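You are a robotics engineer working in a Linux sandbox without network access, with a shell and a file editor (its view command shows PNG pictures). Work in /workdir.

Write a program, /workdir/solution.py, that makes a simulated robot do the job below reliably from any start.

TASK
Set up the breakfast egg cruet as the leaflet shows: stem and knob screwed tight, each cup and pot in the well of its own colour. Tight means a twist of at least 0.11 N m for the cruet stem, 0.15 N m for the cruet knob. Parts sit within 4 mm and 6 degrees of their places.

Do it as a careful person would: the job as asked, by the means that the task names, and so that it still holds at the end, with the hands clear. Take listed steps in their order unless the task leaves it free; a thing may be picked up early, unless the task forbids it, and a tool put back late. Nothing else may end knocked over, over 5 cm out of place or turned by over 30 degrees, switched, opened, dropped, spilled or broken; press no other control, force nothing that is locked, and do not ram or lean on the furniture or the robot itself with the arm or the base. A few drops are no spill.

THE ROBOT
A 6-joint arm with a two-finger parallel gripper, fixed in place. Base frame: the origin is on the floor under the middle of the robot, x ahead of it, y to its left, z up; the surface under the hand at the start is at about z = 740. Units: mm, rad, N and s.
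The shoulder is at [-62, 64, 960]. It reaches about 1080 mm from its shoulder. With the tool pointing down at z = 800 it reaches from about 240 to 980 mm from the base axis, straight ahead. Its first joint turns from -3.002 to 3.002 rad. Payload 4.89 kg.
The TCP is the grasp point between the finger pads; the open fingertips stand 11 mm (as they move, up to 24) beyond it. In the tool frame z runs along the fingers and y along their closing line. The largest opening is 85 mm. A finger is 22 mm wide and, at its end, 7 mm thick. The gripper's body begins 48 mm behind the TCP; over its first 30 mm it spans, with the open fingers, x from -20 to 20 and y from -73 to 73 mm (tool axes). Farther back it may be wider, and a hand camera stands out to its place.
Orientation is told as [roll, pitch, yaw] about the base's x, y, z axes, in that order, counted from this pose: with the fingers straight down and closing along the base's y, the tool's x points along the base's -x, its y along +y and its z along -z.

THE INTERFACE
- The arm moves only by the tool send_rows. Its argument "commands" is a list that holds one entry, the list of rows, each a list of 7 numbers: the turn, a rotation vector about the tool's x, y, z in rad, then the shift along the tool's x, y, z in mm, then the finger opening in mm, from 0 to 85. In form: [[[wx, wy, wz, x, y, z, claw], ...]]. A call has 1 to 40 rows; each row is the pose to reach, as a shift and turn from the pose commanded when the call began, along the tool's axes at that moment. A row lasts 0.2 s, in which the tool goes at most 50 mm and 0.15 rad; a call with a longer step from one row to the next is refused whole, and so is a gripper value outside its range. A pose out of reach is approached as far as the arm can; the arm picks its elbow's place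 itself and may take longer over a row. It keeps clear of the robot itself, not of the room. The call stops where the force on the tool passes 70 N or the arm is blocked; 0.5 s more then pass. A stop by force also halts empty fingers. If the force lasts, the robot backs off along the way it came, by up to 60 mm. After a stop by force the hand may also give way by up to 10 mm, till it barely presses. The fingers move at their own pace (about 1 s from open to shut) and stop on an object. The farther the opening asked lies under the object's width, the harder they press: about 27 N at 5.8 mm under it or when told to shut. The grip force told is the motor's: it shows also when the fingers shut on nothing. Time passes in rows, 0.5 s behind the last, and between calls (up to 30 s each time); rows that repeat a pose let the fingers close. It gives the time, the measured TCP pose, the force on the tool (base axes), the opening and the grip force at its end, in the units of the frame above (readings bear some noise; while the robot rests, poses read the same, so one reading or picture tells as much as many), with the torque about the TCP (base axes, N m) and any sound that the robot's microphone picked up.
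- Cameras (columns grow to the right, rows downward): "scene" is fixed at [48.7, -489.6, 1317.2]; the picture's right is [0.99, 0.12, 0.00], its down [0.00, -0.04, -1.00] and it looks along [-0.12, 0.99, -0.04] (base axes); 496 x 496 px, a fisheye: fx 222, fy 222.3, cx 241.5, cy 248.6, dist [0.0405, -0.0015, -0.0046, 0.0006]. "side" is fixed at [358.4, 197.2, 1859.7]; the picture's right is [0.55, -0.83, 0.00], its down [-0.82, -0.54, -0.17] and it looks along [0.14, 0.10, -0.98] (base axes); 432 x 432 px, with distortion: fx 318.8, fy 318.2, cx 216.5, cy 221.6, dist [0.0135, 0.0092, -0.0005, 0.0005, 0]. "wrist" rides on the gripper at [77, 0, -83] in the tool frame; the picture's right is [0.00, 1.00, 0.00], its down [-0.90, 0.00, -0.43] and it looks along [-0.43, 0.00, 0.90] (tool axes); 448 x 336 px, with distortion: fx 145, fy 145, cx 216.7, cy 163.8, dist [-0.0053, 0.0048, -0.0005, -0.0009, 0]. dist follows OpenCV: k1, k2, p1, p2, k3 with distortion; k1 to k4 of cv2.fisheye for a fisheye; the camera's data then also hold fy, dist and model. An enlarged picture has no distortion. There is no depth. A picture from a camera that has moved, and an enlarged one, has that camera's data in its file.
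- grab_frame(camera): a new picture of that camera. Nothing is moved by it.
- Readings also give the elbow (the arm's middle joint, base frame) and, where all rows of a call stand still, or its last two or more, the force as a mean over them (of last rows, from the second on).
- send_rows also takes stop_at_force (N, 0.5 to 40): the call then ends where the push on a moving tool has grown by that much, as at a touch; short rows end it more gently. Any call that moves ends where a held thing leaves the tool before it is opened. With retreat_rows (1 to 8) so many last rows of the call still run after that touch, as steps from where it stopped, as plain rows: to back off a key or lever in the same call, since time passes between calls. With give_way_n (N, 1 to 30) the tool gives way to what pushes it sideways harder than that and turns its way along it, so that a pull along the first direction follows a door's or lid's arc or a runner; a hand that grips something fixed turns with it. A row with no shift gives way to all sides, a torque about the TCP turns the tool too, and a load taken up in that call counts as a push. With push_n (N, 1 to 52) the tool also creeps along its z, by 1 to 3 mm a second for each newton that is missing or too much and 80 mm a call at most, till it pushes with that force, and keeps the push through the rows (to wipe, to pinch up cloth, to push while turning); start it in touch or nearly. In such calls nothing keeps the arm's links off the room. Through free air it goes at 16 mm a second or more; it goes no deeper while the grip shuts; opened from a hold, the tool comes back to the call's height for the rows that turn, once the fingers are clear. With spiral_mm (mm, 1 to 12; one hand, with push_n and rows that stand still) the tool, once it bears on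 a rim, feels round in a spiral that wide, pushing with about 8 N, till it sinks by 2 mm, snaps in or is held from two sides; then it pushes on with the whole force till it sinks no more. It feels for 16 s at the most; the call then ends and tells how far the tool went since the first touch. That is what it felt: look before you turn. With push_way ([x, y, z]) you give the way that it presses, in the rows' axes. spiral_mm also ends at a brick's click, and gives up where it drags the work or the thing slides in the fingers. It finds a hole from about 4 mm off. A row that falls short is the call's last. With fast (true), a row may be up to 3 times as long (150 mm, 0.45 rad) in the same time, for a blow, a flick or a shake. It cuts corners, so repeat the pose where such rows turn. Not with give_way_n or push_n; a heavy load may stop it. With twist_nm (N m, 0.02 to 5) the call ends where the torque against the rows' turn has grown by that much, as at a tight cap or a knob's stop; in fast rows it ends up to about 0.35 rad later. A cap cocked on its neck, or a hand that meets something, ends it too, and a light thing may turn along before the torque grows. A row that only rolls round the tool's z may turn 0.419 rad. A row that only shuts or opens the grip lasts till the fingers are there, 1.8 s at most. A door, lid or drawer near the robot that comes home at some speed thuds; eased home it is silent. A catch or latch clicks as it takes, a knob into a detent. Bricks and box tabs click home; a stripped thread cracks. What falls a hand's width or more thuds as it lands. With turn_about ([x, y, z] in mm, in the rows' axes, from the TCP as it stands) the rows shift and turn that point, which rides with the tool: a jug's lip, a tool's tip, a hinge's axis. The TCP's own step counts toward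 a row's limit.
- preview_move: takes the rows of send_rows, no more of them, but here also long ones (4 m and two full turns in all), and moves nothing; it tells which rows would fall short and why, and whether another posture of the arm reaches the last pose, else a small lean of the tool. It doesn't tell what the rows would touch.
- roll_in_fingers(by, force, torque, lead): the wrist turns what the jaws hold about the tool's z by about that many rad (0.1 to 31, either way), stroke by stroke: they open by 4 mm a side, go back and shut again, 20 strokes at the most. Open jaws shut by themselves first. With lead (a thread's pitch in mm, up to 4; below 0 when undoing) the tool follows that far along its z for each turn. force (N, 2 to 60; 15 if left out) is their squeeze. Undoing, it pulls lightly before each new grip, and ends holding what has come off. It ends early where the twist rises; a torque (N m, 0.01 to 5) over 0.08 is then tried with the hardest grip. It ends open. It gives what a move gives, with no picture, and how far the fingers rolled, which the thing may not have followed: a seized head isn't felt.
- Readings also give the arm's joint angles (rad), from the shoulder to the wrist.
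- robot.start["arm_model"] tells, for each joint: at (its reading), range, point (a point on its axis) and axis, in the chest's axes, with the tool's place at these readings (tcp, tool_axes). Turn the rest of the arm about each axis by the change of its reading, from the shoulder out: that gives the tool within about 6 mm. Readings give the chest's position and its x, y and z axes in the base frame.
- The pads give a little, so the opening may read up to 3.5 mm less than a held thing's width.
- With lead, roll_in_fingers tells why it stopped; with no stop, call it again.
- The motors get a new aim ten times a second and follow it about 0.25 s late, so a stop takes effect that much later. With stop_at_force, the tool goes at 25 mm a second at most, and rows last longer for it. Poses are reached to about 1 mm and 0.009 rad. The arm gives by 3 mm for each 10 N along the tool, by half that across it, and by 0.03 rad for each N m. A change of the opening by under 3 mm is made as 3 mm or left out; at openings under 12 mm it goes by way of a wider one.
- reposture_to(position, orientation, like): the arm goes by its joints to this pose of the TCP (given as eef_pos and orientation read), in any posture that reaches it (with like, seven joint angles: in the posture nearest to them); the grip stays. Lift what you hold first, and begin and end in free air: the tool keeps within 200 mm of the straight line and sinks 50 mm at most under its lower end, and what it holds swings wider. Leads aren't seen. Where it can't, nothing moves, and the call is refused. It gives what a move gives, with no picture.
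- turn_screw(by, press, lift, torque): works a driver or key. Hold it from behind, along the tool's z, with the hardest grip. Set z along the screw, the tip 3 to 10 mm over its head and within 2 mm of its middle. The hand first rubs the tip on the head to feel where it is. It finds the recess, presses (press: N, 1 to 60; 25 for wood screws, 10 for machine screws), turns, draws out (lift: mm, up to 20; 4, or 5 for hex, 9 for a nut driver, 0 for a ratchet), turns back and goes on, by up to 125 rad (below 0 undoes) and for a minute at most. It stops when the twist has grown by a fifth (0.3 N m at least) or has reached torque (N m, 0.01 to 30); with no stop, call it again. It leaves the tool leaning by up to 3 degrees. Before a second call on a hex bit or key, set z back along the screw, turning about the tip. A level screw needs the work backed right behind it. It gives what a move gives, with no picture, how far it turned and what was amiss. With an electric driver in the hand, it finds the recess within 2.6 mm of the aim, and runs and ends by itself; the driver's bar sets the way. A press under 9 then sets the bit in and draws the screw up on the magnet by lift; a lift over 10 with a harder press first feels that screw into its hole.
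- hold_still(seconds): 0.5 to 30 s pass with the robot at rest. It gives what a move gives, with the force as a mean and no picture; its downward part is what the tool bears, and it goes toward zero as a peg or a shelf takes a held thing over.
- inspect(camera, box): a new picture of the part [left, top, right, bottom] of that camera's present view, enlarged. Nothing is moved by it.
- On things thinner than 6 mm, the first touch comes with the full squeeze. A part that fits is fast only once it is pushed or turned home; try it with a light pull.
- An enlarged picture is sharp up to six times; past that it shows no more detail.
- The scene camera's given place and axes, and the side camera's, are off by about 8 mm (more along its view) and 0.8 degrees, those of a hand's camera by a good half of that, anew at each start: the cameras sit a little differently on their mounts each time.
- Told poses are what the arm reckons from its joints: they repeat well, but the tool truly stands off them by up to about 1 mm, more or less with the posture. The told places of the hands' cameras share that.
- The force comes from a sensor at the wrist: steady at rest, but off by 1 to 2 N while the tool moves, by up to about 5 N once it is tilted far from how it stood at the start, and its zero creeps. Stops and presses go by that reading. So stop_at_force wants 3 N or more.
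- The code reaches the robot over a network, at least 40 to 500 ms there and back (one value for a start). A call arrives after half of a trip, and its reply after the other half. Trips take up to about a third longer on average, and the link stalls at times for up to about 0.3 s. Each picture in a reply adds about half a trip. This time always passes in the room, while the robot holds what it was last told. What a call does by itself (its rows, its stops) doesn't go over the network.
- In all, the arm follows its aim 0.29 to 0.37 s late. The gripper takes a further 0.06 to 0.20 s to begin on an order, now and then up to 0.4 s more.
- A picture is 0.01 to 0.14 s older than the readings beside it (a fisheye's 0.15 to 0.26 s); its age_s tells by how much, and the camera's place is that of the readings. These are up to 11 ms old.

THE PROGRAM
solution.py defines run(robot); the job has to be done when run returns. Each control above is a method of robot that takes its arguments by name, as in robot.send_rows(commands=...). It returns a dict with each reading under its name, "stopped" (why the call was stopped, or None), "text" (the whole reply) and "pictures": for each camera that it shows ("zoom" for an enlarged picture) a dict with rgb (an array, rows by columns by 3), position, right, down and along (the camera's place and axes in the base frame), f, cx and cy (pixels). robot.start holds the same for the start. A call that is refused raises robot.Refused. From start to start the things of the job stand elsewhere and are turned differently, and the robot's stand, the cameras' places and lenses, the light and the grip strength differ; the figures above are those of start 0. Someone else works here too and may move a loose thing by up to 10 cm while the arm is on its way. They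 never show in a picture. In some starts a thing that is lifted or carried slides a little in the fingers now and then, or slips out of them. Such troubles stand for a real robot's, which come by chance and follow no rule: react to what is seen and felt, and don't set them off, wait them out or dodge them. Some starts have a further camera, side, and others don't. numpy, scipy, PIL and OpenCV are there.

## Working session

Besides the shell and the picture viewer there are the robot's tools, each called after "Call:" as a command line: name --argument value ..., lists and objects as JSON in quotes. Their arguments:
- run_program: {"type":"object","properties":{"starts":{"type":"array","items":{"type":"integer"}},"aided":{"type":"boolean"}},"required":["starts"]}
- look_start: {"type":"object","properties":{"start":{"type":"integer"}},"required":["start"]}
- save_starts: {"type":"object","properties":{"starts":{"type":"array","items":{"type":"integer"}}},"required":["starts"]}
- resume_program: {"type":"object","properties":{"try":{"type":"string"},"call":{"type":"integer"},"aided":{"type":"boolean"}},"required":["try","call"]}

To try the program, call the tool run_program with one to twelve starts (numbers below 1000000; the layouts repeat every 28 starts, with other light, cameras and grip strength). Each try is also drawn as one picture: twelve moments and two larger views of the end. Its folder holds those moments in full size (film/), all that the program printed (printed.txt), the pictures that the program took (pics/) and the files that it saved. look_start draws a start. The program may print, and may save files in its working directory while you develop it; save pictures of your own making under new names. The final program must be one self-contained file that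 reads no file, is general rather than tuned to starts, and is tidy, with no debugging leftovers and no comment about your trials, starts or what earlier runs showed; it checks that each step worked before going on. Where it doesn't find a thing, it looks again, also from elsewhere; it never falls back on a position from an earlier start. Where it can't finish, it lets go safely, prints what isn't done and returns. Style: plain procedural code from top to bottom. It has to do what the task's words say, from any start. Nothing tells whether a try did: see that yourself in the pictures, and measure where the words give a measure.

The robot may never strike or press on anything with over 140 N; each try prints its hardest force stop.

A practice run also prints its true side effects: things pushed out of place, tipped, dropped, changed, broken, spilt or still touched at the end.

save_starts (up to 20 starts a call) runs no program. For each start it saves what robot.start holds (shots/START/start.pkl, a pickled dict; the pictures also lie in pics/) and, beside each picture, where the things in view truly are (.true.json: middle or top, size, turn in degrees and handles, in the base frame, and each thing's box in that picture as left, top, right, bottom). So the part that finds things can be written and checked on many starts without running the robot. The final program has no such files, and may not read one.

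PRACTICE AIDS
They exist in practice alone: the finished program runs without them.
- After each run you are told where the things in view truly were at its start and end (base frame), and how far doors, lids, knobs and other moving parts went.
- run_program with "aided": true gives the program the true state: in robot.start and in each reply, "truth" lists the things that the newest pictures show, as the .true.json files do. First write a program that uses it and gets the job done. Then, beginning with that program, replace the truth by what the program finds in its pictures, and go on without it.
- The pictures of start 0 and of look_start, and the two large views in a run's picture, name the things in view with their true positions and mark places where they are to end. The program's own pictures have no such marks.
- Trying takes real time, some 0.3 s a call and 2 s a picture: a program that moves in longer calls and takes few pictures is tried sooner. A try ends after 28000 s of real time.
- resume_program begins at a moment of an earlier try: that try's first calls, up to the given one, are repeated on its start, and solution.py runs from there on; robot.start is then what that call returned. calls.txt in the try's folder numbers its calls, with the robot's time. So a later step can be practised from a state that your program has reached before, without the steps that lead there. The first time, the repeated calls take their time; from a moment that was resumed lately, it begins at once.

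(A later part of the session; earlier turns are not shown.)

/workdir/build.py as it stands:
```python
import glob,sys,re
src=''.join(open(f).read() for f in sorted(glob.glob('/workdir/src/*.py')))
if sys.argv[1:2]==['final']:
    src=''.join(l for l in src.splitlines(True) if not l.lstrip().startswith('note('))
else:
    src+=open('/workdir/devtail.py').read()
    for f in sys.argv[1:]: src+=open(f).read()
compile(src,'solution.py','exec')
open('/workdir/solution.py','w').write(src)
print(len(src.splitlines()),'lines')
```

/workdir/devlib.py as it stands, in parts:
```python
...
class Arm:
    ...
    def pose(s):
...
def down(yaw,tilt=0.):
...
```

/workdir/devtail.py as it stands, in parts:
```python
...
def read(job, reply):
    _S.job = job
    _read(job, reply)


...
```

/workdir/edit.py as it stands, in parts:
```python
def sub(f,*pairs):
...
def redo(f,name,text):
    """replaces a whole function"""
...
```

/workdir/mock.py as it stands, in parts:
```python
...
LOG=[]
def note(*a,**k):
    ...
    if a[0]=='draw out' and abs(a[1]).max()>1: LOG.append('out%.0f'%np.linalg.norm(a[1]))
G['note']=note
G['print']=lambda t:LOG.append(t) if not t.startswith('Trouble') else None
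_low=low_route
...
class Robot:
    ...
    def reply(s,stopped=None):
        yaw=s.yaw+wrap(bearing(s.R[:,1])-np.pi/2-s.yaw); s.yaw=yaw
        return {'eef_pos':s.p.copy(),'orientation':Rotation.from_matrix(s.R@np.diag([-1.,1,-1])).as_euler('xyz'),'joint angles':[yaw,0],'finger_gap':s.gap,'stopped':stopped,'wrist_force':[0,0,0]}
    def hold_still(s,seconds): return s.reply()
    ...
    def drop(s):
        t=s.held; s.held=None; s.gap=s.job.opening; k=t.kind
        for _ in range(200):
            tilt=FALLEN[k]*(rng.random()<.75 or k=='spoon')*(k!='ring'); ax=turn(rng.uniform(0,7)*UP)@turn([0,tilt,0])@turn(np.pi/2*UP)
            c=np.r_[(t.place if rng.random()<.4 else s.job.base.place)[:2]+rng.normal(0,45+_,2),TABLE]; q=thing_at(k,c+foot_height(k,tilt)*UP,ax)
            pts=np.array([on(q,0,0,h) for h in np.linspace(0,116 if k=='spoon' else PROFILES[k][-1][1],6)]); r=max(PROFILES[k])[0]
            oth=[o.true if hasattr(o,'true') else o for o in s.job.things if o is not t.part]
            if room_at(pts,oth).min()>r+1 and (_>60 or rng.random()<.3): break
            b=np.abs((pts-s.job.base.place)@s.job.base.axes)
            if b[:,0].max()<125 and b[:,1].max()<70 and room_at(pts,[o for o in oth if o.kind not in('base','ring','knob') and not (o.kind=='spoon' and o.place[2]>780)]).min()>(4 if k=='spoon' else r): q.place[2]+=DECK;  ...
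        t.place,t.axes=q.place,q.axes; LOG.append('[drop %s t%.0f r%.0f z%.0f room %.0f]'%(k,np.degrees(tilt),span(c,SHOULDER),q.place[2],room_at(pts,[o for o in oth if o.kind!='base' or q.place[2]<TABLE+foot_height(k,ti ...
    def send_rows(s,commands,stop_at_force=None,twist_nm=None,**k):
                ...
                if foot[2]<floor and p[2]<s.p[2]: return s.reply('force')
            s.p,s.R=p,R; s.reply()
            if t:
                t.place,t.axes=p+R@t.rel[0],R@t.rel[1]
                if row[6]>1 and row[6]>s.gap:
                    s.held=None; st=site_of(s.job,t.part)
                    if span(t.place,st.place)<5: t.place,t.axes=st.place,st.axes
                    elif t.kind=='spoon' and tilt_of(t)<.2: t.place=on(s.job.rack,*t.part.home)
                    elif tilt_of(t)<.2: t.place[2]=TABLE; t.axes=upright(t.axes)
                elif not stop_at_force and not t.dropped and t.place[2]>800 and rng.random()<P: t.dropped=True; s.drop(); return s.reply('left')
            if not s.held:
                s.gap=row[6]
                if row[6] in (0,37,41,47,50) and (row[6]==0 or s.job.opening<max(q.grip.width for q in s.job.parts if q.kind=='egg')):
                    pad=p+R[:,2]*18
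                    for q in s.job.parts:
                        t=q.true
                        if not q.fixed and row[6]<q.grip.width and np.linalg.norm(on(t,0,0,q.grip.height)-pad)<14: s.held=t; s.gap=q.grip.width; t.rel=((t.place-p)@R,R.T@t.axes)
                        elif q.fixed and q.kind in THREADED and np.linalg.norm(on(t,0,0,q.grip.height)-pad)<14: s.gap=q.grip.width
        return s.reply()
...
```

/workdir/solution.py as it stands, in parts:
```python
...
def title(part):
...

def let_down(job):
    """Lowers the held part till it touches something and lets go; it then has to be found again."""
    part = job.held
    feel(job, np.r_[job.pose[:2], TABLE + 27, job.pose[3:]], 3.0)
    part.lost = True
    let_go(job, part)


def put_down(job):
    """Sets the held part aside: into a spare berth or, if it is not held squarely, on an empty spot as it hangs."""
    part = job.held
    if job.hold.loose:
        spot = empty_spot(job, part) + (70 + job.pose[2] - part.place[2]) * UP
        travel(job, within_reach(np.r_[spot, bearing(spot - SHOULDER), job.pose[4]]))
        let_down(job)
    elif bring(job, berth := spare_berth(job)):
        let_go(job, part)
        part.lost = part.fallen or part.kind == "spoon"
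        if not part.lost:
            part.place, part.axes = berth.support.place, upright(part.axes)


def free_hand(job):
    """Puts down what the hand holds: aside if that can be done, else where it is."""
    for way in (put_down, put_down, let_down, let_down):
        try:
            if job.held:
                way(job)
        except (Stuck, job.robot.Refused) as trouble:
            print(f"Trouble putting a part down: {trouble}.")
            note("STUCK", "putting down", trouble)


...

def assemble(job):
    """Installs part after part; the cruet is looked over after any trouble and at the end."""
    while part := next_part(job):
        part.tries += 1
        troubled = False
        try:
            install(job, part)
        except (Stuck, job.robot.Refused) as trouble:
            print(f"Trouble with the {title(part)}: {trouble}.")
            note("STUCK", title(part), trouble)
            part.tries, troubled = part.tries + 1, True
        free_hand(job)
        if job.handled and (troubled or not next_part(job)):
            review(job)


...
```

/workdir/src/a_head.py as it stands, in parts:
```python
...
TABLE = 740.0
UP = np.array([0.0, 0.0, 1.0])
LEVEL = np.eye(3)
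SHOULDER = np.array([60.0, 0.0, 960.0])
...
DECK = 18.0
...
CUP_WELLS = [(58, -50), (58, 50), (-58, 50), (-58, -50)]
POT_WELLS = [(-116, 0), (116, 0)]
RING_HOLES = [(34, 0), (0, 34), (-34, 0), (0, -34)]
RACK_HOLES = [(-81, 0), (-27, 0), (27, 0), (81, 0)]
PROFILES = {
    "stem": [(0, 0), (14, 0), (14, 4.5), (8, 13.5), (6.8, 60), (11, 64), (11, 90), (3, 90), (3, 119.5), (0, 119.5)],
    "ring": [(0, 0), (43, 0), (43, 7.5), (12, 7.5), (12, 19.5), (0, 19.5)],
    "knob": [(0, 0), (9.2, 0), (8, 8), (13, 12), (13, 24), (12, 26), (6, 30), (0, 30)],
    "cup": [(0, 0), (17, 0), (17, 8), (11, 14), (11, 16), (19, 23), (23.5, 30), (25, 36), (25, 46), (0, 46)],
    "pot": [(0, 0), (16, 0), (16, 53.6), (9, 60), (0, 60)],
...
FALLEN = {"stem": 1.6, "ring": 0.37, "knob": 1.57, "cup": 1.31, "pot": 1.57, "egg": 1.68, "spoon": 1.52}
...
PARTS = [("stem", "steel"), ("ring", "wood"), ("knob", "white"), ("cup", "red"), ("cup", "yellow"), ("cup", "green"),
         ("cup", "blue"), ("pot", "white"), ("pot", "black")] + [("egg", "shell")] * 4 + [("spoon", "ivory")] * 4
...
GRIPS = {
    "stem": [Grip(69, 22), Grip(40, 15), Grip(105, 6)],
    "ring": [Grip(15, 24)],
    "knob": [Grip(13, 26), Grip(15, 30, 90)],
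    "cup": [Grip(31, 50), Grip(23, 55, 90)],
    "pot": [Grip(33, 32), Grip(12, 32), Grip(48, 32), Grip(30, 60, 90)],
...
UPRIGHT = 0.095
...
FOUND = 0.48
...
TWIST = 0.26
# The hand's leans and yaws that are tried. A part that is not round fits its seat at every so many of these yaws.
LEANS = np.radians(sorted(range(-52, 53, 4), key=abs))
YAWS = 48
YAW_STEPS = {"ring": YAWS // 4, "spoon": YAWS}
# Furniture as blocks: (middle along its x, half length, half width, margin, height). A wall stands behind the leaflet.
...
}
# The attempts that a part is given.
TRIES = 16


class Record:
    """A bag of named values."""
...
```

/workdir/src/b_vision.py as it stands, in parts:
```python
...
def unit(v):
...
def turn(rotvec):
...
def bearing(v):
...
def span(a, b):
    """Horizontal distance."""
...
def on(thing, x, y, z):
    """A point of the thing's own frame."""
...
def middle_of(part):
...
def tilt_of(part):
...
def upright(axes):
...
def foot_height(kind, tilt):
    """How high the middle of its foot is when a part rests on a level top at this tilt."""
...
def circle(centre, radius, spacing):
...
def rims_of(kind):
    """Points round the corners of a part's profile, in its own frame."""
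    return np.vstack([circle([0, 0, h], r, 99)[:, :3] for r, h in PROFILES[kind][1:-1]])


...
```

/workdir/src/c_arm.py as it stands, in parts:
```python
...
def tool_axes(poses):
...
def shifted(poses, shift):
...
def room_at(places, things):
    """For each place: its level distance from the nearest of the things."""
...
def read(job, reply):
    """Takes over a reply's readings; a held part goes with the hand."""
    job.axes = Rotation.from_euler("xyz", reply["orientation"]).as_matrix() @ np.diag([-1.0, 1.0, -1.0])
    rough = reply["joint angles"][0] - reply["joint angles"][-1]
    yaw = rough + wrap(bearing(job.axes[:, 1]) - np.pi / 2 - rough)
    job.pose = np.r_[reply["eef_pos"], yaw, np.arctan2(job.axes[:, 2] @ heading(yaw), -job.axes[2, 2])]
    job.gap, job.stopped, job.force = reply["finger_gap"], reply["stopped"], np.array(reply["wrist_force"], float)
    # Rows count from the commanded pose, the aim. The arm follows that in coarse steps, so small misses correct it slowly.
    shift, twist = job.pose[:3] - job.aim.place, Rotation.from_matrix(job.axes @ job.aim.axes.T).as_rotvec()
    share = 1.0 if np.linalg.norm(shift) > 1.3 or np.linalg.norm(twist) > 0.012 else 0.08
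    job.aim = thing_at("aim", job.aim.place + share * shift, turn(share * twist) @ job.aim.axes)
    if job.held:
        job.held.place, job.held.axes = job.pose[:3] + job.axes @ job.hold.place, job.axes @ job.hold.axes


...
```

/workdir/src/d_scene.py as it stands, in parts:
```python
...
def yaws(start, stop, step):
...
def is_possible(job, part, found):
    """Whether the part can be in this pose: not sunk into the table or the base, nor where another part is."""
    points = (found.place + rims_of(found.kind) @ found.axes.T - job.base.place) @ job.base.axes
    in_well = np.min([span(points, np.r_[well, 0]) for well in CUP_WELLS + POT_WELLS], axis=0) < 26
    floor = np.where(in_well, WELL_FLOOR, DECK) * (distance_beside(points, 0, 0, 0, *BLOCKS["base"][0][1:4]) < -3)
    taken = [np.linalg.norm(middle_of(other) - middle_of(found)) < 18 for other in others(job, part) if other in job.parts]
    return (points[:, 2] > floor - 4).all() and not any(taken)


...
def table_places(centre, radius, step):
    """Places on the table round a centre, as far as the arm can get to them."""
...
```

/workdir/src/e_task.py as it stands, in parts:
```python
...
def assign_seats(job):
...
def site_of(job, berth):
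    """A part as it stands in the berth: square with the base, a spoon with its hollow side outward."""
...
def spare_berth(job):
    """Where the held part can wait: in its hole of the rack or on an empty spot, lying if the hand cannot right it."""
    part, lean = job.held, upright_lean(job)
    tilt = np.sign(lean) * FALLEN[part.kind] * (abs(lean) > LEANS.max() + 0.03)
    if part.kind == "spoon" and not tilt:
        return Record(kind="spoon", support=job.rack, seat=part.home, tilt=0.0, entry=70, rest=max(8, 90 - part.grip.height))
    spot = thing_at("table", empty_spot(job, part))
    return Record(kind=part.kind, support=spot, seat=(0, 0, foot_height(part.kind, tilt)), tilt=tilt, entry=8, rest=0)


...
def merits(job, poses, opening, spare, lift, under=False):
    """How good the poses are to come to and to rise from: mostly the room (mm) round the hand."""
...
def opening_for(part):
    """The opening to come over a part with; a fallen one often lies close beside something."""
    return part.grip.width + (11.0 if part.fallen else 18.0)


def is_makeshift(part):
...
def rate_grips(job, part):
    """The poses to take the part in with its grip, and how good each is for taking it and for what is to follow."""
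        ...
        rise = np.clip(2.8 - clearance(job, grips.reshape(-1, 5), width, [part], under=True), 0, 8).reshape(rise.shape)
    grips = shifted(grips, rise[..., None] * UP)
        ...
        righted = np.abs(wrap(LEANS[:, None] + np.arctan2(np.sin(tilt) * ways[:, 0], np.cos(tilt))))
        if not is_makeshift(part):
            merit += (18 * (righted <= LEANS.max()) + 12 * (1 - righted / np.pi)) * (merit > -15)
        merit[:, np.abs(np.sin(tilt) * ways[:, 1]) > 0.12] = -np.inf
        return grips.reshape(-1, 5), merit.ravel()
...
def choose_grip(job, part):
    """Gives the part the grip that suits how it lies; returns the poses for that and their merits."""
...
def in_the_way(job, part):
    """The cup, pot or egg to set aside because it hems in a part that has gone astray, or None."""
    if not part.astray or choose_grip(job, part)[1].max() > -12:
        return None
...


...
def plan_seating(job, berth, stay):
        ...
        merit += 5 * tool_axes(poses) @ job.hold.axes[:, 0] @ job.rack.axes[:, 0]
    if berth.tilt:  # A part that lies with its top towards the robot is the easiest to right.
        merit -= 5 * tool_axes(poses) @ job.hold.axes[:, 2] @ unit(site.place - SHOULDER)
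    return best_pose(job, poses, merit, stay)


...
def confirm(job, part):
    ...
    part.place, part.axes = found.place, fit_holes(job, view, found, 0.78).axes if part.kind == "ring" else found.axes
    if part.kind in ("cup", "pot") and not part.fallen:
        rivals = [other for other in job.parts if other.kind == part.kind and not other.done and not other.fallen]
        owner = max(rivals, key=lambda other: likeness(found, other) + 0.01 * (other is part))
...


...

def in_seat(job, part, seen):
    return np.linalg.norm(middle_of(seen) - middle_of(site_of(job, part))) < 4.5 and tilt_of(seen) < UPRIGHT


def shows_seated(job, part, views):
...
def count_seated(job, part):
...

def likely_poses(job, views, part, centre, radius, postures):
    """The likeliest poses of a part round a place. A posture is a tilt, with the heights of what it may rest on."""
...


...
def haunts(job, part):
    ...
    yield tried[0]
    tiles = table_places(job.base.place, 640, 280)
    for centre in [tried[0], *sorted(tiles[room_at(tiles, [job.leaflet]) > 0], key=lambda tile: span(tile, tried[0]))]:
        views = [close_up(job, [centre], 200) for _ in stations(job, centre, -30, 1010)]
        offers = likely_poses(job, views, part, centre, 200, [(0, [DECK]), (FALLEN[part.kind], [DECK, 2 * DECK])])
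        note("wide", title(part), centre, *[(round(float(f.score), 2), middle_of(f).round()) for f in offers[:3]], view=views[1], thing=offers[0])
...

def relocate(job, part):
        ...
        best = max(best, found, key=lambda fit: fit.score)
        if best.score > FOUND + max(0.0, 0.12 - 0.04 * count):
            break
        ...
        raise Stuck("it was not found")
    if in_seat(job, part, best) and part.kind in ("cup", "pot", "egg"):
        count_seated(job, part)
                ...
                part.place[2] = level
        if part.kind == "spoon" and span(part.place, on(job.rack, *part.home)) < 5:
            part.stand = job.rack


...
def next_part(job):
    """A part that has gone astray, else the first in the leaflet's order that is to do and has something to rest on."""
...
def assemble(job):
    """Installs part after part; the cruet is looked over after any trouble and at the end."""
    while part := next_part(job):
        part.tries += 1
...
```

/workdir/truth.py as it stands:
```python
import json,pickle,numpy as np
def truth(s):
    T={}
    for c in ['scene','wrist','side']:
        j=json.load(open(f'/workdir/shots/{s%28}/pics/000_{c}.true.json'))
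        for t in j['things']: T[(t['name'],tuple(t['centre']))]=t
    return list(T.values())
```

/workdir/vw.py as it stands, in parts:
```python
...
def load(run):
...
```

```bash
cd /workdir && cp -r src src_024 && cat > /tmp/x.py <<'EOF'
from edit import *
sub('e',
('''    if part.kind in ("cup", "pot") and not part.fallen:
        rivals''','''    if part.kind in ("cup", "pot") and not part.fallen and not part.done:
        rivals'''),
('''    """The opening to come over a part with; a fallen one often lies close beside something."""
    return part.grip.width + (11.0 if part.fallen else 18.0)''','''    """The opening to come over a part with; one that has gone astray is often close beside something."""
    return part.grip.width + (11.0 if part.astray else 18.0)'''),
('''def in_seat(job, part, seen):
    return np.linalg.norm(middle_of(seen) - middle_of(site_of(job, part))) < 4.5 and tilt_of(seen) < UPRIGHT''',
'''def in_seat(job, part, seen):
    site = site_of(job, part)
    square = part.kind != "spoon" or abs(bearing(seen.axes[:, 0] @ site.axes)) < 0.07
    return np.linalg.norm(middle_of(seen) - middle_of(site)) < 4.5 and tilt_of(seen) < UPRIGHT and square'''),
('''    if in_seat(job, part, best) and part.kind in ("cup", "pot", "egg"):''','''    if in_seat(job, part, best) and part.kind in ("cup", "pot", "egg", "spoon"):'''),
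('''        if part.kind == "spoon" and span(part.place, on(job.rack, *part.home)) < 5:
            part.stand = job.rack
''','''        for stand, seat in ((job.rack, part.home), (part.support, part.seat)) if part.kind == "spoon" else []:
            if span(part.place, on(stand, *seat)) < 5:
                part.stand = stand
'''),
('''    if not part.astray or choose_grip(job, part)[1].max() > -12:''','''    if not part.astray or part.stand or choose_grip(job, part)[1].max() > -12:'''),
('''[(0, [DECK]), (FALLEN[part.kind], [DECK, 2 * DECK])])''','''postures)'''),
('''    tiles = table_places(job.base.place, 640, 280)
''','''    postures = [(0, [DECK]), (FALLEN[part.kind], [DECK, 2 * DECK])] + [(np.pi, [DECK])] * (part.kind in ("knob", "cup", "pot"))
    tiles = table_places(job.base.place, 640, 280)
'''),
)
sub('b',
('''    """Points round the corners of a part's profile, in its own frame."""
    return np.vstack([circle([0, 0, h], r, 99)[:, :3] for r, h in PROFILES[kind][1:-1]])''',
'''    """Points round the corners of a part's profile and round a spoon's bowl, in the part's own frame."""
    rims = [circle([0, 0, h], r, 99)[:, :3] for r, h in PROFILES[kind][1:-1]]
    return np.vstack(rims + [[(-11, 0, 100), (0, 0, 116), (11, 0, 100)]] * (kind == "spoon"))'''))
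sub('d',
('''    """Whether the part can be in this pose: not sunk into the table or the base, nor where another part is."""
    points = (found.place + rims_of(found.kind) @ found.axes.T - job.base.place) @ job.base.axes
''','''    """Whether the part can be in this pose: not sunk into the table, the base or the leaflet, nor where another part is."""
    if room_at(middle_of(found), [job.leaflet]) < 4:
        return False
    points = (found.place + rims_of(found.kind) @ found.axes.T - job.base.place) @ job.base.axes
'''))
EOF
python3 -c "import sys; sys.path.insert(0,'/workdir'); exec(open('/tmp/x.py').read())"; python3 build.py; cat dv.py; cat > t35.py <<'EOF'
import dv,sys
from dv import *
G=dv.__dict__
G['note']=lambda *a,**k:None
for s in (0,5,9,14,20):
    things=[Record(**{**t,'lost':False}) for t in pickle.load(open(f'v/things{s}.pkl','rb'))]
    base,leaf,rack,tray=things[:4]
    job=Record(parts=[],held=None,base=base,leaflet=leaf,rack=rack,pose=np.r_[base.place[:2],1100,bearing(base.place),0],wells=dict(zip(('red','yellow','green','blue','white','black'),CUP_WELLS+POT_WELLS)))
    for kind, colour in PARTS:
        job.parts.append(Record(kind=kind, colour=colour, grip=GRIPS[kind][0], place=SHOULDER, axes=LEVEL, score=0.0, stand=None,lost=True, astray=False, fallen=False, done=False, fixed=False, slack=False, tries=0, failed=[]))
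    job.things=things[:4]+job.parts
    assign_seats(job)
    for p,h in zip(job.parts[-4:],RING_HOLES): p.seat=(*h,-62)
    for p in job.parts: count_seated(job,p)
    for p in job.parts[-4:]:
        a0=p.axes; out=[]
        for d in (8,20,45,90,135,180):
            p.axes=turn(np.radians(d)*UP)@a0; p.astray=True
            poses,m=choose_grip(job,p); k=m.argmax()
            out.append('%d: %.0f z%.0f l%.0f'%(d,m[k],poses[k][2],np.degrees(poses[k][4])))
        p.axes=a0
        print(s,' | '.join(out))
EOF
OMP_NUM_THREADS=1 python3 t35.py
```

```text
1846 lines
import glob,pickle,json,time,sys
src=''.join(open(f).read() for f in sorted(glob.glob('/workdir/src/*.py')))
def note(*a,**k): pass
exec(compile(src,'solution_src','exec'))
from truth import truth
from sheet import sheet
np.set_printoptions(suppress=True,linewidth=200,precision=2)
def draw(view,things,scale=2,col=(0,255,0),im=None,others=(),flip=False):
    if im is None: im=cv2.resize(view.rgb[...,::-1],None,fx=scale,fy=scale,interpolation=cv2.INTER_CUBIC)
    for t in things:
        for u in (project(view,visible_outline(view,t,others)[0])+.5)*scale-.5:
            if abs(u).max()<5000: cv2.circle(im,tuple((u*16).astype(int).tolist()),10,col,-1,cv2.LINE_AA,4)
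    return im[::-1,::-1].copy() if flip else im
def shots(run): return {n:p for n,p,*_ in pickle.load(open(f'/workdir/runs/{run}/shots.pkl','rb'))}
def views(run,c=np.zeros(6),gap=85):
    return {n:make_view(Record(pose=np.array(pos),axes=Rotation.from_euler('xyz',ori).as_matrix()@np.diag([-1.,1,-1]),gap=gap,correction=c),p) for n,p,pos,ori in pickle.load(open(f'/workdir/runs/{run}/shots.pkl','rb')) if n!='grip'}
def ortho(v,thing,z,half,px=3):
    x,y=np.meshgrid(np.arange(-half[0],half[0],1/px),np.arange(half[1],-half[1],-1/px))
    P=thing.place+np.dstack([x,y,0*x+z])@thing.axes.T
    return sample(v.rgb,project(v,P))[...,::-1].copy()
def survey_run(s): return sorted(glob.glob(f'/workdir/runs/01[012]_start{s}'))[-1].split('/')[-1]
def pic(run,k,c=np.zeros(6)):
    f=f'/workdir/runs/{run}/pics/{k:03d}_zoom'
    p=json.load(open(f+'.json')); p['rgb']=cv2.imread(f+'.png')[...,::-1].copy()
    left,_,right=np.linalg.svd(np.column_stack([p["right"],p["down"],p["along"]]))
    v=Record(rgb=p['rgb'],f=float(p['f']),centre=np.array([p['cx'],p['cy']],float),told_eye=np.array(p['position'],float),told_axes=left@right)
    v.free=np.zeros(v.rgb.shape[:2],np.uint8); v.free[3:-3,3:-3]=255
    return mount(v,c)
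0 8: -14 z906 l20 | 20: 0 z906 l20 | 45: 5 z906 l20 | 90: 8 z905 l12 | 135: 5 z906 l20 | 180: -30 z908 l-48
0 8: -11 z909 l52 | 20: -0 z906 l20 | 45: 4 z906 l20 | 90: 8 z904 l0 | 135: 5 z906 l20 | 180: -11 z910 l52
0 8: -15 z906 l20 | 20: -1 z906 l20 | 45: 4 z906 l20 | 90: 8 z904 l0 | 135: 5 z906 l20 | 180: -22 z906 l20
0 8: -11 z910 l52 | 20: -0 z906 l20 | 45: 5 z906 l20 | 90: 8 z905 l12 | 135: 5 z906 l20 | 180: -11 z910 l52
5 8: -10 z910 l52 | 20: 0 z906 l20 | 45: 5 z906 l20 | 90: 8 z905 l12 | 135: 2 z904 l0 | 180: -11 z910 l52
5 8: -11 z909 l52 | 20: -1 z906 l20 | 45: 2 z904 l0 | 90: 8 z904 l0 | 135: 5 z906 l20 | 180: -11 z910 l52
5 8: -11 z909 l52 | 20: -0 z906 l20 | 45: 5 z906 l20 | 90: 8 z905 l12 | 135: 5 z906 l20 | 180: -11 z910 l52
5 8: -10 z910 l52 | 20: 0 z906 l20 | 45: 5 z906 l20 | 90: 8 z905 l12 | 135: 5 z906 l20 | 180: -11 z910 l52
9 8: -11 z909 l52 | 20: 0 z906 l20 | 45: 5 z906 l20 | 90: 8 z905 l12 | 135: 5 z906 l20 | 180: -22 z906 l20
9 8: -11 z909 l52 | 20: -1 z906 l20 | 45: 2 z904 l0 | 90: 8 z904 l0 | 135: 5 z906 l20 | 180: -11 z910 l52
9 8: -11 z910 l52 | 20: -1 z906 l20 | 45: 4 z906 l20 | 90: 7 z905 l12 | 135: 5 z906 l20 | 180: -16 z908 l48
9 8: -11 z910 l52 | 20: 0 z906 l20 | 45: 5 z906 l20 | 90: 8 z905 l12 | 135: 5 z906 l20 | 180: -11 z910 l52
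14 8: -11 z910 l52 | 20: -0 z906 l20 | 45: 5 z906 l20 | 90: 8 z905 l12 | 135: 5 z906 l20 | 180: -11 z910 l52
14 8: -10 z910 l52 | 20: 0 z906 l20 | 45: 5 z906 l20 | 90: 8 z905 l12 | 135: 5 z906 l20 | 180: -25 z910 l52
14 8: -11 z909 l52 | 20: -0 z906 l20 | 45: 5 z906 l20 | 90: 8 z904 l0 | 135: 5 z906 l20 | 180: -11 z910 l52
14 8: -10 z909 l52 | 20: -9 z906 l-20 | 45: 2 z904 l0 | 90: 8 z904 l0 | 135: 2 z904 l0 | 180: -25 z910 l52
20 8: -11 z910 l52 | 20: -0 z906 l20 | 45: 5 z906 l20 | 90: 8 z905 l12 | 135: 5 z906 l20 | 180: -11 z910 l52
20 8: -10 z910 l52 | 20: 0 z906 l20 | 45: 5 z906 l20 | 90: 8 z905 l12 | 135: 5 z906 l20 | 180: -22 z906 l20
20 8: -11 z909 l52 | 20: -0 z906 l20 | 45: 4 z906 l20 | 90: 8 z904 l0 | 135: 5 z906 l20 | 180: -11 z910 l52
20 8: -10 z909 l52 | 20: -1 z906 l20 | 45: 4 z906 l20 | 90: 8 z904 l0 | 135: 5 z906 l20 | 180: -11 z910 l52
```

```bash
cd /workdir && cat > /tmp/x.py <<'EOF'
from edit import *
sub('e',
('''    tilt = np.sign(lean) * FALLEN[part.kind] * (abs(lean) > LEANS.max() + 0.03)
''','''    tilt = np.sign(lean) * max(FALLEN[part.kind], abs(lean) - EASY_LEAN) * (abs(lean) > LEANS.max() + 0.03)
'''),
('''        if not is_makeshift(part):
            merit += (18 * (righted <= LEANS.max()) + 12 * (1 - righted / np.pi)) * (merit > -15)
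''','''        if not is_makeshift(part):  # Best is a grip from which it can be stood up, else one from which it can be laid down.
            merit += (18 * (righted <= LEANS.max()) + 12 * (righted < 1.95 + EASY_LEAN) + 12 * (1 - righted / np.pi)) * (merit > -15)
'''))
sub('a',('''YAWS = 48
''','''EASY_LEAN = 0.6
YAWS = 48
'''),
('''# The hand's leans and yaws that are tried. A part that is not round fits its seat at every so many of these yaws.
''','''# The hand's leans and yaws that are tried; the easy lean is possible either way, even close over the table.
# A part that is not round fits its seat at every so many of these yaws.
'''),
('''# The attempts that a part is given.
TRIES = 16
''','''# The attempts that a part is given, and the time (s) after which the robot gives up.
TRIES = 16
PATIENCE = 3400
'''))
sub('c',('''    job.gap, job.stopped, job.force = reply["finger_gap"], reply["stopped"], np.array(reply["wrist_force"], float)
''','''    job.gap, job.stopped, job.time = reply["finger_gap"], reply["stopped"], reply["time_s"]
'''))
sub('e',('''        if best.score > FOUND + max(0.0, 0.12 - 0.04 * count):''','''        if best.score > FOUND + max(0.0, 0.12 - 0.04 * count) or job.time > PATIENCE:'''),
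('''    while part := next_part(job):''','''    while job.time < PATIENCE and (part := next_part(job)):'''))
EOF
python3 -c "import sys; sys.path.insert(0,'/workdir'); exec(open('/tmp/x.py').read())"; grep -n "job.force" src/*.py | grep -v "note(" ; sed -i 's/^    _S.job = job$/    _S.job = job\n    job.force = np.array(reply["wrist_force"], float)/' devtail.py
python3 - <<'EOF'
s=open('/workdir/mock.py').read()
s=s.replace("'wrist_force':[0,0,0]}","'wrist_force':[0,0,0],'time_s':s.rows*.2}")
s=s.replace("tilt=FALLEN[k]*(rng.random()<.75 or k=='spoon')*(k!='ring');","tilt=FALLEN[k]*(rng.random()<.75 or k=='spoon')*(k!='ring'); tilt=np.pi-.01 if k in('cup','knob','pot') and rng.random()<.4 else tilt;")
s=s.replace("                    elif tilt_of(t)<.2: t.place[2]=TABLE; t.axes=upright(t.axes)","                    elif tilt_of(t)<.2: t.place[2]=TABLE; t.axes=upright(t.axes)\n                    else:\n                        LOG.append('laid%.0f/%.0f'%(np.degrees(tilt_of(t)),np.degrees(s.job.pose[4]))); m=middle_of(t); f=FALLEN[t.kind] if tilt_of(t)<2.3 else np.pi-.01; t.axes=turn(bearing(t.axes[:,2])*UP)@turn([0,f,0])@turn(np.pi/2*UP); t.place=np.r_[(m-t.axes[:,2]*PROFILES[t.kind][-1][1]/2)[:2],TABLE+foot_height(t.kind,f)]")
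s=s.replace("G['note']=note","G['note']=note\nRecord.force=0")
open('/workdir/mock.py','w').write(s)
EOF
export OMP_NUM_THREADS=1 OPENBLAS_NUM_THREADS=1; (timeout 560 python3 mock.py 0.03 1 2 3 4 > /tmp/m1.txt 2>&1 &) ; timeout 560 python3 mock.py 0.03 5 6 7 8 > /tmp/m2.txt 2>&1; sleep 5; cat /tmp/m1.txt /tmp/m2.txt | cut -c1-1500
```

```text
1 [drop stem t0 r542 z758 room 56] [drop knob t0 r516 z758 room -16] m-1/40 m-1/40 out22 [drop cup t179 r734 z786 room 21] laid110/-34 m-2/-51 m-2/-51 [drop cup t75 r614 z774 room 24] m-2/-51 m-2/-51 [drop pot t90 r546 z756 room 93] [drop egg t0 r687 z740 room 3] [drop egg t96 r409 z764 room 27] laid96/0 m-1/-48 m-1/-48 [drop spoon t87 r797 z743 room 19] laid87/-0 m-3/-51 m-3/-51 The cruet is set up. tries [3, 1, 4, 5, 1, 1, 4, 1, 4, 3, 5, 1, 1, 1, 5, 1, 1] rows 5082 109s
2 nolow ring [drop ring t0 r729 z758 room 44] [drop knob t90 r699 z771 room 29] laid90/-4 m-7/-50 m-7/-50 [drop cup t0 r660 z740 room 23] [drop cup t179 r592 z804 room 14] laid110/-34 m-2/-51 m-2/-51 [drop cup t179 r673 z786 room 35] laid109/-34 m-2/-51 m-2/-51 [drop egg t96 r716 z764 room 35] [drop egg t0 r551 z740 room 29] [drop spoon t87 r604 z761 room -30] making room egg making room blue cup making room egg making room yellow cup m-10/16 m-10/16 (100, 22, 0) out40 laid87/16 m-4/-51 nolow spoon m-4/-51 [drop spoon t87 r795 z743 room 5] m-36/12 STUCK spoon the hand has no room there [('spoon', array([420., 709., 743.]), array([-0.52,  0.86,  0.05]), True, False)] m-36/12 STUCK spoon the hand has no room there [('spoon', array([420., 709., 743.]), array([-0.52,  0.86,  0.05]), True, False)] m-36/12 STUCK spoon the hand has no room there [('spoon', array([420., 709., 743.]), array([-0.52,  0.86,  0.05]), True, False)] m-36/12 STUCK spoon the hand has no room there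 [('spoon', array([420., 709., 743.]), array([-0.52,  0.86,  0.05]), True, False)] m-36/12 STUCK spoon the hand has no room there [('spoon', array([420., 709., 743.]), array([-0.52,  0.86,  0.05]), True, False)] m-36/12 STUCK spoon the hand has no room there [('spoon', array([420., 709., 743.]), array([-0.52,  0.86,  0.05]), True, False)] m-36/12 STUCK spoon the hand has no room there [('spoon', array([420., 709., 743.]), array([-0.52,  0.86,  0.05]), True, False)] Not done: spoon. tries [1, 3, 5, 3, 6, 5, 2, 1, 1, 
5 [drop stem t0 r688 z758 room 103] [drop ring t0 r621 z758 room 4] [drop knob t179 r662 z788 room -6] out10 laid109/-34 m-7/-50 m-7/-50 [drop cup t179 r634 z804 room -22] out28 laid109/-34 m-2/-51 m-2/-51 [drop cup t75 r554 z774 room -7] m-2/-51 m-2/-51 [drop cup t179 r672 z804 room -4] out10 laid110/-34 m-2/-51 m-2/-51 [drop cup t179 r585 z804 room 1] making room red cup out10 laid110/-34 m-2/-51 m-2/-51 [drop pot t179 r654 z818 room -16] out20 laid97/-34 m-1/-50 m-1/-50 [drop egg t0 r471 z740 room 115] [drop egg t0 r670 z758 room -0] making room red cup out10 [drop egg t0 r492 z740 room 8] [drop spoon t87 r795 z743 room 7] (100, 22, 0) laid87/8 m-3/-51 m-3/-51 The cruet is set up. tries [3, 3, 5, 7, 4, 5, 6, 5, 1, 1, 3, 4, 3, 1, 1, 5, 1] rows 7110 139s
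6 [drop stem t0 r629 z758 room 95] [drop knob t179 r653 z788 room -10] out14 laid109/-34 m-7/-50 m-7/-50 nolow cup [drop cup t179 r568 z786 room 43] laid110/-34 m-2/-51 m-2/-51 [drop egg t0 r583 z758 room -28] making room green cup out36 [drop egg t0 r706 z758 room 17] [drop egg t96 r772 z764 room 13] [drop spoon t87 r496 z743 room 45] m-3/-51 m-3/-51 [drop spoon t87 r683 z743 room 64] m-3/-51 nolow spoon m-3/-51 [drop spoon t87 r713 z743 room 2] (34, 7, 0) laid87/-0 m-2/-51 m-2/-51 The cruet is set up. tries [3, 1, 5, 1, 1, 2, 5, 1, 1, 1, 5, 3, 4, 4, 4, 5, 1] rows 5768 125s
7 [drop stem t0 r553 z758 room 114] [drop ring t0 r541 z758 room 11] [drop knob t179 r498 z788 room -14] out20 laid110/-34 laid90/0 laid90/0 laid90/0 laid90/0 laid90/0 laid90/0 laid90/0 laid90/0 laid90/0 laid90/0 laid90/0 laid90/0 [drop cup t0 r570 z758 room -23] out30 [drop cup t179 r480 z804 room -1] out10 laid110/-34 m-2/-51 m-2/-51 [drop pot t90 r622 z756 room 41] m-2/-50 m-2/-50 [drop spoon t87 r563 z743 room 60] [drop spoon t87 r699 z743 room 27] laid87/-0 Not done: knob. tries [3, 3, 16, 3, 1, 1, 5, 4, 1, 1, 1, 1, 1, 1, 4, 1, 5] rows 6470 134s
8 [drop stem t92 r688 z772 room 99] m-2/-52 m-2/-52 [drop knob t90 r580 z771 room -13] out10 laid90/16 m-7/-50 m-7/-50 [drop cup t75 r632 z774 room -25] (23, 55, 90) out30 laid75/36 m-2/-51 m-2/-51 nolow cup [drop cup t75 r586 z774 room 17] m-2/-51 m-2/-51 [drop pot t179 r606 z818 room -9] (12, 32, 0) out20 laid179/12 laid110/-34 m-1/-50 m-1/-50 [drop egg t0 r769 z758 room 5] [drop egg t96 r873 z764 room 17] m-1/-48 m-1/-48 nolow spoon nolow spoon [drop spoon t87 r683 z743 room 44] laid87/0 m-4/-51 m-4/-51 nolow spoon [drop spoon t87 r478 z743 room 15] laid87/16 m-3/-51 m-3/-51 [drop spoon t87 r794 z743 room 35] laid87/0 m-2/-51 m-2/-51 The cruet is set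 up. tries [4, 2, 5, 5, 4, 1, 1, 6, 1, 1, 1, 3, 4, 1, 5, 5, 5] rows 6945 158s
```

```bash
cd /workdir && grep -n "PATIENCE\|EASY_LEAN" src/*.py && export OMP_NUM_THREADS=1 OPENBLAS_NUM_THREADS=1 && V=1 timeout 500 python3 mock.py 0.03 7 | cut -c1-1500
```

```text
src/a_head.py:84:EASY_LEAN = 0.6
src/a_head.py:96:PATIENCE = 3400
src/e_task.py:59:    tilt = np.sign(lean) * max(FALLEN[part.kind], abs(lean) - EASY_LEAN) * (abs(lean) > LEANS.max() + 0.03)
src/e_task.py:126:            merit += (18 * (righted <= LEANS.max()) + 12 * (righted < 1.95 + EASY_LEAN) + 12 * (1 - righted / np.pi)) * (merit > -15)
src/e_task.py:441:        if best.score > FOUND + max(0.0, 0.12 - 0.04 * count) or job.time > PATIENCE:
src/e_task.py:720:    while job.time < PATIENCE and (part := next_part(job)):
7 [drop stem t0 r553 z758 room 114] [drop ring t0 r541 z758 room 11] [959.21 147.68 771.98   0.     0.07][0. 0. 1.] [661.72 421.21 771.93   0.39   0.  ][0. 0. 1.] [drop knob t179 r498 z788 room -14] [515.59 159.62 786.26   0.73   0.63][ 0.01  0.01 -1.  ] out20 laid110/-34 [657.03 420.23 771.93   0.2   -0.  ][-0.98 -0.2   0.  ] laid90/0 [616.72 481.21 771.93   0.73   0.  ][-0.75 -0.67  0.  ] laid90/0 [661.72 421.21 771.93   0.6    0.  ][-0.83 -0.56  0.  ] laid90/0 [616.72 481.21 771.93   0.73   0.  ][-0.75 -0.67  0.  ] laid90/0 [661.72 421.21 771.93   0.6    0.  ][-0.83 -0.56  0.  ] laid90/0 [616.72 481.21 771.93   0.73   0.  ][-0.75 -0.67  0.  ] laid90/0 [661.72 421.21 771.93   0.6    0.  ][-0.83 -0.56  0.  ] laid90/0 [616.72 481.21 771.93   0.73   0.  ][-0.75 -0.67  0.  ] laid90/0 [661.72 421.21 771.93   0.6    0.  ][-0.83 -0.56  0.  ] laid90/0 [616.72 481.21 771.93   0.73   0.  ][-0.75 -0.67  0.  ] laid90/0 [661.72 421.21 771.93   0.6    0.  ][-0.83 -0.56  0.  ] laid90/0 [616.72 481.21 771.93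   0.73   0.  ][-0.75 -0.67  0.  ] laid90/0 [drop cup t0 r570 z758 room -23] out30 [drop cup t179 r480 z804 room -1] out10 laid110/-34 m-2/-51 m-2/-51 [drop pot t90 r622 z756 room 41] m-2/-50 m-2/-50 [drop spoon t87 r563 z743 room 60] [drop spoon t87 r699 z743 room 27] laid87/-0 Not done: knob. tries [3, 3, 16, 3, 1, 1, 5, 4, 1, 1, 1, 1, 1, 1, 4, 1, 5] rows 6470 125s
```

```bash
cd /workdir && cat > t36.py <<'EOF'
import dv,sys
from dv import *
G=dv.__dict__
G['note']=lambda *a,**k:None
def make(s):
    things=[Record(**{**t,'lost':False}) for t in pickle.load(open(f'v/things{s}.pkl','rb'))]
    base,leaf,rack,tray=things[:4]
    if rack.axes[:,1]@(rack.place-SHOULDER)<0: rack.axes=turn(np.pi*UP)@rack.axes
    job=Record(parts=[],held=None,base=base,leaflet=leaf,rack=rack,pose=np.r_[base.place[:2],1100,bearing(base.place),0],wells=dict(zip(('red','yellow','green','blue','white','black'),CUP_WELLS+POT_WELLS)))
    for kind, colour in PARTS:
        job.parts.append(Record(kind=kind, colour=colour, grip=GRIPS[kind][0], place=SHOULDER, axes=LEVEL, score=0.0, stand=None,lost=True, astray=False, fallen=False, done=False, fixed=False, slack=False, tries=0, failed=[]))
    job.things=things[:4]+job.parts; pool=things[4:]
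    for p in job.parts[:-4]:
        t=[t for t in pool if t.kind==p.kind and t.colour==p.colour][0]; pool.remove(t); p.place,p.lost=np.r_[t.place[:2],TABLE],False
    for p,h in zip(job.parts[-4:],RACK_HOLES): p.home,p.axes,p.stand,p.lost=(*h,14),rack.axes,rack,False; p.place=on(rack,*p.home)
    job.footprints=np.float32([t.place[:2] for t in job.things])
    assign_seats(job)
    return job
if __name__=='__main__':
    job=make(7)
    for t in job.things: print(t.kind,t.place.round(),end='; ')
    for p in job.parts[:2]: count_seated(job,p)
    k=job.parts[2]; k.fallen=k.astray=True
    for a in np.arange(0,360,30):
        k.axes=turn(np.radians(a)*UP)@turn([0,1.57,0])@turn(np.pi/2*UP); k.place=np.array([661,421,753.])-13*k.axes[:,2]
        k.grip=GRIPS['knob'][0]
        poses,m=rate_grips(job,k); m=m.reshape(len(LEANS),-1); o=np.argsort(LEANS)
        print('\n',a,np.round(m[o][:,0][::2]),np.round(m[o][:,24][::2]),end='')
EOF
OMP_NUM_THREADS=1 python3 t36.py
```

```text
base [542. 211. 740.]; leaflet [671. 541. 740.]; rack [440. 605. 740.]; tray [747. 131. 740.]; stem [808. -52. 740.]; ring [846. 277. 740.]; knob [959. 148. 740.]; cup [525. 423. 740.]; cup [394. 338. 740.]; cup [240. 469. 740.]; cup [335. 443. 740.]; pot [309. 561. 740.]; pot [427. 471. 740.]; egg [777. 358. 740.]; egg [601.  36. 740.]; egg [691.  -2. 740.]; egg [835.  55. 740.]; spoon [366. 637. 754.]; spoon [416. 615. 754.]; spoon [465. 594. 754.]; spoon [515. 572. 754.]; 
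 0 [ -inf  -inf   17.   19.   21.   23.   25.   25.   23.   20.   18.  -39. -155. -263.] [-91. -41.  12.  15.  18.  21.  25.  25.  24.  23.   9. -70. -inf -inf]
 30 [ -inf  -inf  -inf   19.   21.   23.   26.   25.   23.   20.   18.  -31. -169. -151.] [-inf -inf -inf -inf -inf -inf -inf -inf -inf -inf -inf -inf -inf -inf]
 60 [ -inf  -inf  -inf   19.   21.   23.   25.   25.   23.   20.   18.   16.  -98. -248.] [-253. -102.   12.   15.   18.   21.   25.   25.   22.  -66. -124.  -inf  -inf  -inf]
 90 [ -inf  -19.   17.   19.   21.   23.   25.   25.   23.   20.   18.   15.    9. -146.] [-150.    5.   12.   15.   18.   21.   25.   26.   24.   23.   11.  -65.  -87.  -inf]
 120 [31. 33. 17. 19. 21. 23. 25. 25. 23. 20. 18. 15. 13.  7.] [ 7.  9. 12. 15. 18. 22. 25. 26. 24. 23. 21. 20. 37. 32.]
 150 [  31.   33.   17.   19.   21.   23.   25.   25.   22.   20.   13.  -87. -174. -193.] [-81.   6.  12.  15.  19.  22.  25.  26.  24.  23.  22.  20.  37.  32.]
 180 [-91. -41.  17.  19.  21.  23.  25.  25.  22.  20.   5. -70. -inf -inf] [ -inf  -inf   13.   16.   19.   22.   25.   26.   24.   23.   22.  -39. -155. -263.]
 210 [-inf -inf -inf -inf -inf -inf -inf -inf -inf -inf -inf -inf -inf -inf] [ -inf  -inf  -inf   16.   19.   22.   25.   26.   24.   23.   22.  -31. -169. -151.]
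 240 [-253. -102.   17.   19.   21.   23.   25.   25.   20.  -66. -124.  -inf  -inf  -inf] [ -inf  -inf  -inf   16.   19.   22.   25.   26.   24.   23.   22.   20.  -98. -248.]
 270 [-150.   29.   17.   19.   21.   23.   25.   25.   22.   20.    7.  -65.  -87.  -inf] [ -inf  -19.   12.   15.   19.   22.   25.   26.   24.   23.   22.   20.   33. -146.]
 300 [32. 33. 17. 19. 21. 23. 25. 25. 23. 20. 18. 15. 13.  7.] [ 7.  9. 12. 15. 18. 22. 25. 26. 24. 23. 21. 20. 37. 32.]
 330 [-81.  30.  17.  19.  21.  23.  25.  25.  23.  20.  18.  15.  13.   7.] [   6.    9.   12.   15.   18.   21.   25.   25.   24.   23.   17.  -87. -174. -193.]
```

```bash
cd /workdir && cat > /tmp/x.py <<'EOF'
from edit import *
sub('e',
('''    if berth.tilt:  # A part that lies with its top towards the robot is the easiest to right.
        merit -= 5 * tool_axes(poses) @ job.hold.axes[:, 2] @ unit(site.place - SHOULDER)
''','''    if berth.tilt:  # A part is laid down so that the hand has room to right it, at this yaw or at the opposite one.
        same, opposite = [merits(job, shifted(poses * [0, 0, 0, 1, 0] + [0, 0, 0, 0, lean], site.place + 26 * UP), 60, [], 25)
                          for lean in np.sign(berth.tilt) * np.array([-0.8, 0.8])]
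        merit += 0.5 * np.maximum(np.maximum(same, np.roll(opposite, YAWS // 2)), -30)
'''))
EOF
python3 -c "import sys; sys.path.insert(0,'/workdir'); exec(open('/tmp/x.py').read())"
export OMP_NUM_THREADS=1 OPENBLAS_NUM_THREADS=1; (timeout 400 python3 mock.py 0.03 7 9 > /tmp/m1.txt 2>&1 &) ; timeout 400 python3 mock.py 0.03 8 10 > /tmp/m2.txt 2>&1; sleep 8; cat /tmp/m1.txt /tmp/m2.txt | cut -c1-1200
```

```text
7 [drop stem t0 r553 z758 room 114] [drop ring t0 r541 z758 room 11] [drop knob t179 r498 z788 room -14] out20 laid110/-34 m-7/-50 m-7/-50 [drop cup t0 r570 z758 room -23] out30 [drop cup t179 r480 z804 room -1] out10 laid110/-34 m-2/-51 m-2/-51 [drop pot t90 r636 z756 room 30] [drop spoon t87 r601 z761 room -16] making room egg [drop egg t0 r586 z740 room 61] making room egg making room yellow cup [drop cup t0 r587 z740 room 65] making room yellow cup making room egg [drop egg t0 r531 z758 room -28] out32 making room egg making room red cup making room black pot (10, 7, 0) out45 laid87/4 out36 laid87/-0 [drop spoon t87 r562 z743 room 74] [drop spoon t87 r640 z743 room 61] [drop spoon t87 r664 z743 room 15] The cruet is set up. tries [3, 3, 6, 4, 3, 1, 5, 4, 2, 1, 1, 3, 3, 14, 4, 4, 4] rows 7875 216s
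9 [drop stem t0 r492 z758 room 121] [drop knob t90 r587 z771 room 28] laid90/0 m-8/-50 m-8/-50 [drop cup t179 r422 z804 room 12] laid110/-34 m-2/-51 m-2/-51 [drop cup t75 r525 z774 room 10] [drop egg t96 r728 z764 room 6] laid96/-0 m-1/-48 m-1/-48 [drop egg t96 r458 z764 room 90] laid96/0 m-1/-48 m-1/-48 [drop egg t96 r713 z764 room 25] laid96/0 m-1/-48 m-1/-48 [drop spoon t87 r645 z743 room 16] laid87/-0 The cruet is set up. tries [3, 1, 5, 5, 4, 1, 1, 1, 1, 5, 1, 5, 5, 1, 1, 1, 5] rows 5922 176s
8 [drop stem t92 r688 z772 room 99] m-2/-52 m-2/-52 [drop knob t90 r580 z771 room -13] out10 laid90/16 m-7/-50 m-7/-50 [drop cup t75 r632 z774 room -25] (23, 55, 90) out30 laid75/36 m-2/-51 m-2/-51 nolow cup [drop cup t75 r586 z774 room 17] m-2/-51 m-2/-51 [drop pot t179 r606 z818 room -9] (12, 32, 0) out20 laid179/12 laid110/-34 m-1/-50 m-1/-50 [drop egg t0 r769 z758 room 5] [drop egg t96 r873 z764 room 17] m-1/-48 m-1/-48 nolow spoon nolow spoon [drop spoon t87 r683 z743 room 44] laid87/0 m-4/-51 nolow spoon m-4/-51 nolow spoon [drop spoon t87 r478 z743 room 15] laid87/16 m-3/-51 m-3/-51 [drop spoon t87 r794 z743 room 35] laid87/0 m-2/-51 m-2/-51 The cruet is set up. tries [4, 2, 5, 5, 4, 1, 1, 6, 1, 1, 1, 3, 4, 1, 5, 5, 5] rows 6834 182s
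```

```bash
cd /workdir && cat > /tmp/x.py <<'EOF'
from edit import *
redo('e','free_hand','''
def attempt(job, step, *parts):
    """Does a step; False if it met with trouble."""
    try:
        step(job, *parts)
    except (Stuck, job.robot.Refused) as trouble:
        print(f"Trouble with the {title(parts[0]) if parts else 'cruet'}: {trouble}.")
        note("STUCK", step.__name__, *map(title, parts), trouble)
        return False
    return True


def free_hand(job):
    """Puts down what the hand holds: aside if that can be done, else where it is."""
    for step in (put_down, put_down, let_down, let_down):
        if job.held:
            attempt(job, step, job.held)
''')
redo('e','assemble','''
def assemble(job):
    """Installs part after part; the cruet is looked over after any trouble and at the end."""
    while job.time < PATIENCE and (part := next_part(job)):
        smooth = attempt(job, install, part)
        part.tries += 1 if smooth else 2
        free_hand(job)
        if job.handled and not (smooth and next_part(job)):
            attempt(job, review)
''')
sub('e',
('''def let_down(job):
    """Lowers the held part till it touches something and lets go; it then has to be found again."""
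    part = job.held
''','''def let_down(job, part):
    """Lowers the held part till it touches something and lets go; it then has to be found again."""
'''),
('''def put_down(job):
    """Sets the held part aside: into a spare berth or, if it is not held squarely, on an empty spot as it hangs."""
    part = job.held
''','''def put_down(job, part):
    """Sets the held part aside: into a spare berth or, if it is not held squarely, on an empty spot as it hangs."""
'''),
('''        let_down(job)
''','''        let_down(job, part)
'''))
EOF
python3 -c "import sys; sys.path.insert(0,'/workdir'); exec(open('/tmp/x.py').read())"
export OMP_NUM_THREADS=1 OPENBLAS_NUM_THREADS=1; (timeout 300 python3 mock.py 0.01 11 > /tmp/m1.txt 2>&1 &) ; timeout 300 python3 mock.py 0 12 > /tmp/m2.txt 2>&1; sleep 30; cat /tmp/m1.txt /tmp/m2.txt | cut -c1-700
python3 build.py final; python3 - <<'EOF'
import ast,re
src=open('/workdir/solution.py').read(); t=ast.parse(src)
for f in ast.walk(t):
    if isinstance(f,ast.FunctionDef):
        st={n.id for n in ast.walk(f) if isinstance(n,ast.Name) and isinstance(n.ctx,ast.Store)}|{a.arg for a in f.args.args}
        ld={n.id for n in ast.walk(f) if isinstance(n,ast.Name) and isinstance(n.ctx,ast.Load)}
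        if st-ld-{'_'}: print(f.name,'unused',st-ld-{'_'})
        if len(re.findall(r'\b'+f.name+r'\b',src))<2: print('unused function',f.name)
for n in re.findall(r'^([A-Z_]+) =',src,re.M):
    if len(re.findall(r'\b'+n+r'\b',src))<2: print('unused const',n)
print(max(map(len,src.splitlines())),'note(' in src)
EOF
```

```text
12 nolow egg The cruet is set up. tries [1, 1, 1, 1, 1, 1, 1, 1, 1, 1, 1, 1, 1, 1, 1, 1, 1] rows 2053 46s
1732 lines
unused function __init__
162 False
```

```bash
cd /workdir && cat /tmp/m1.txt | cut -c1-700; awk 'length>130 {print FILENAME": "FNR": "length}' solution.py; cp solution.py final_025.py
```

```text
solution.py: 1128: 133
solution.py: 1138: 132
solution.py: 1374: 132
solution.py: 1568: 162
```

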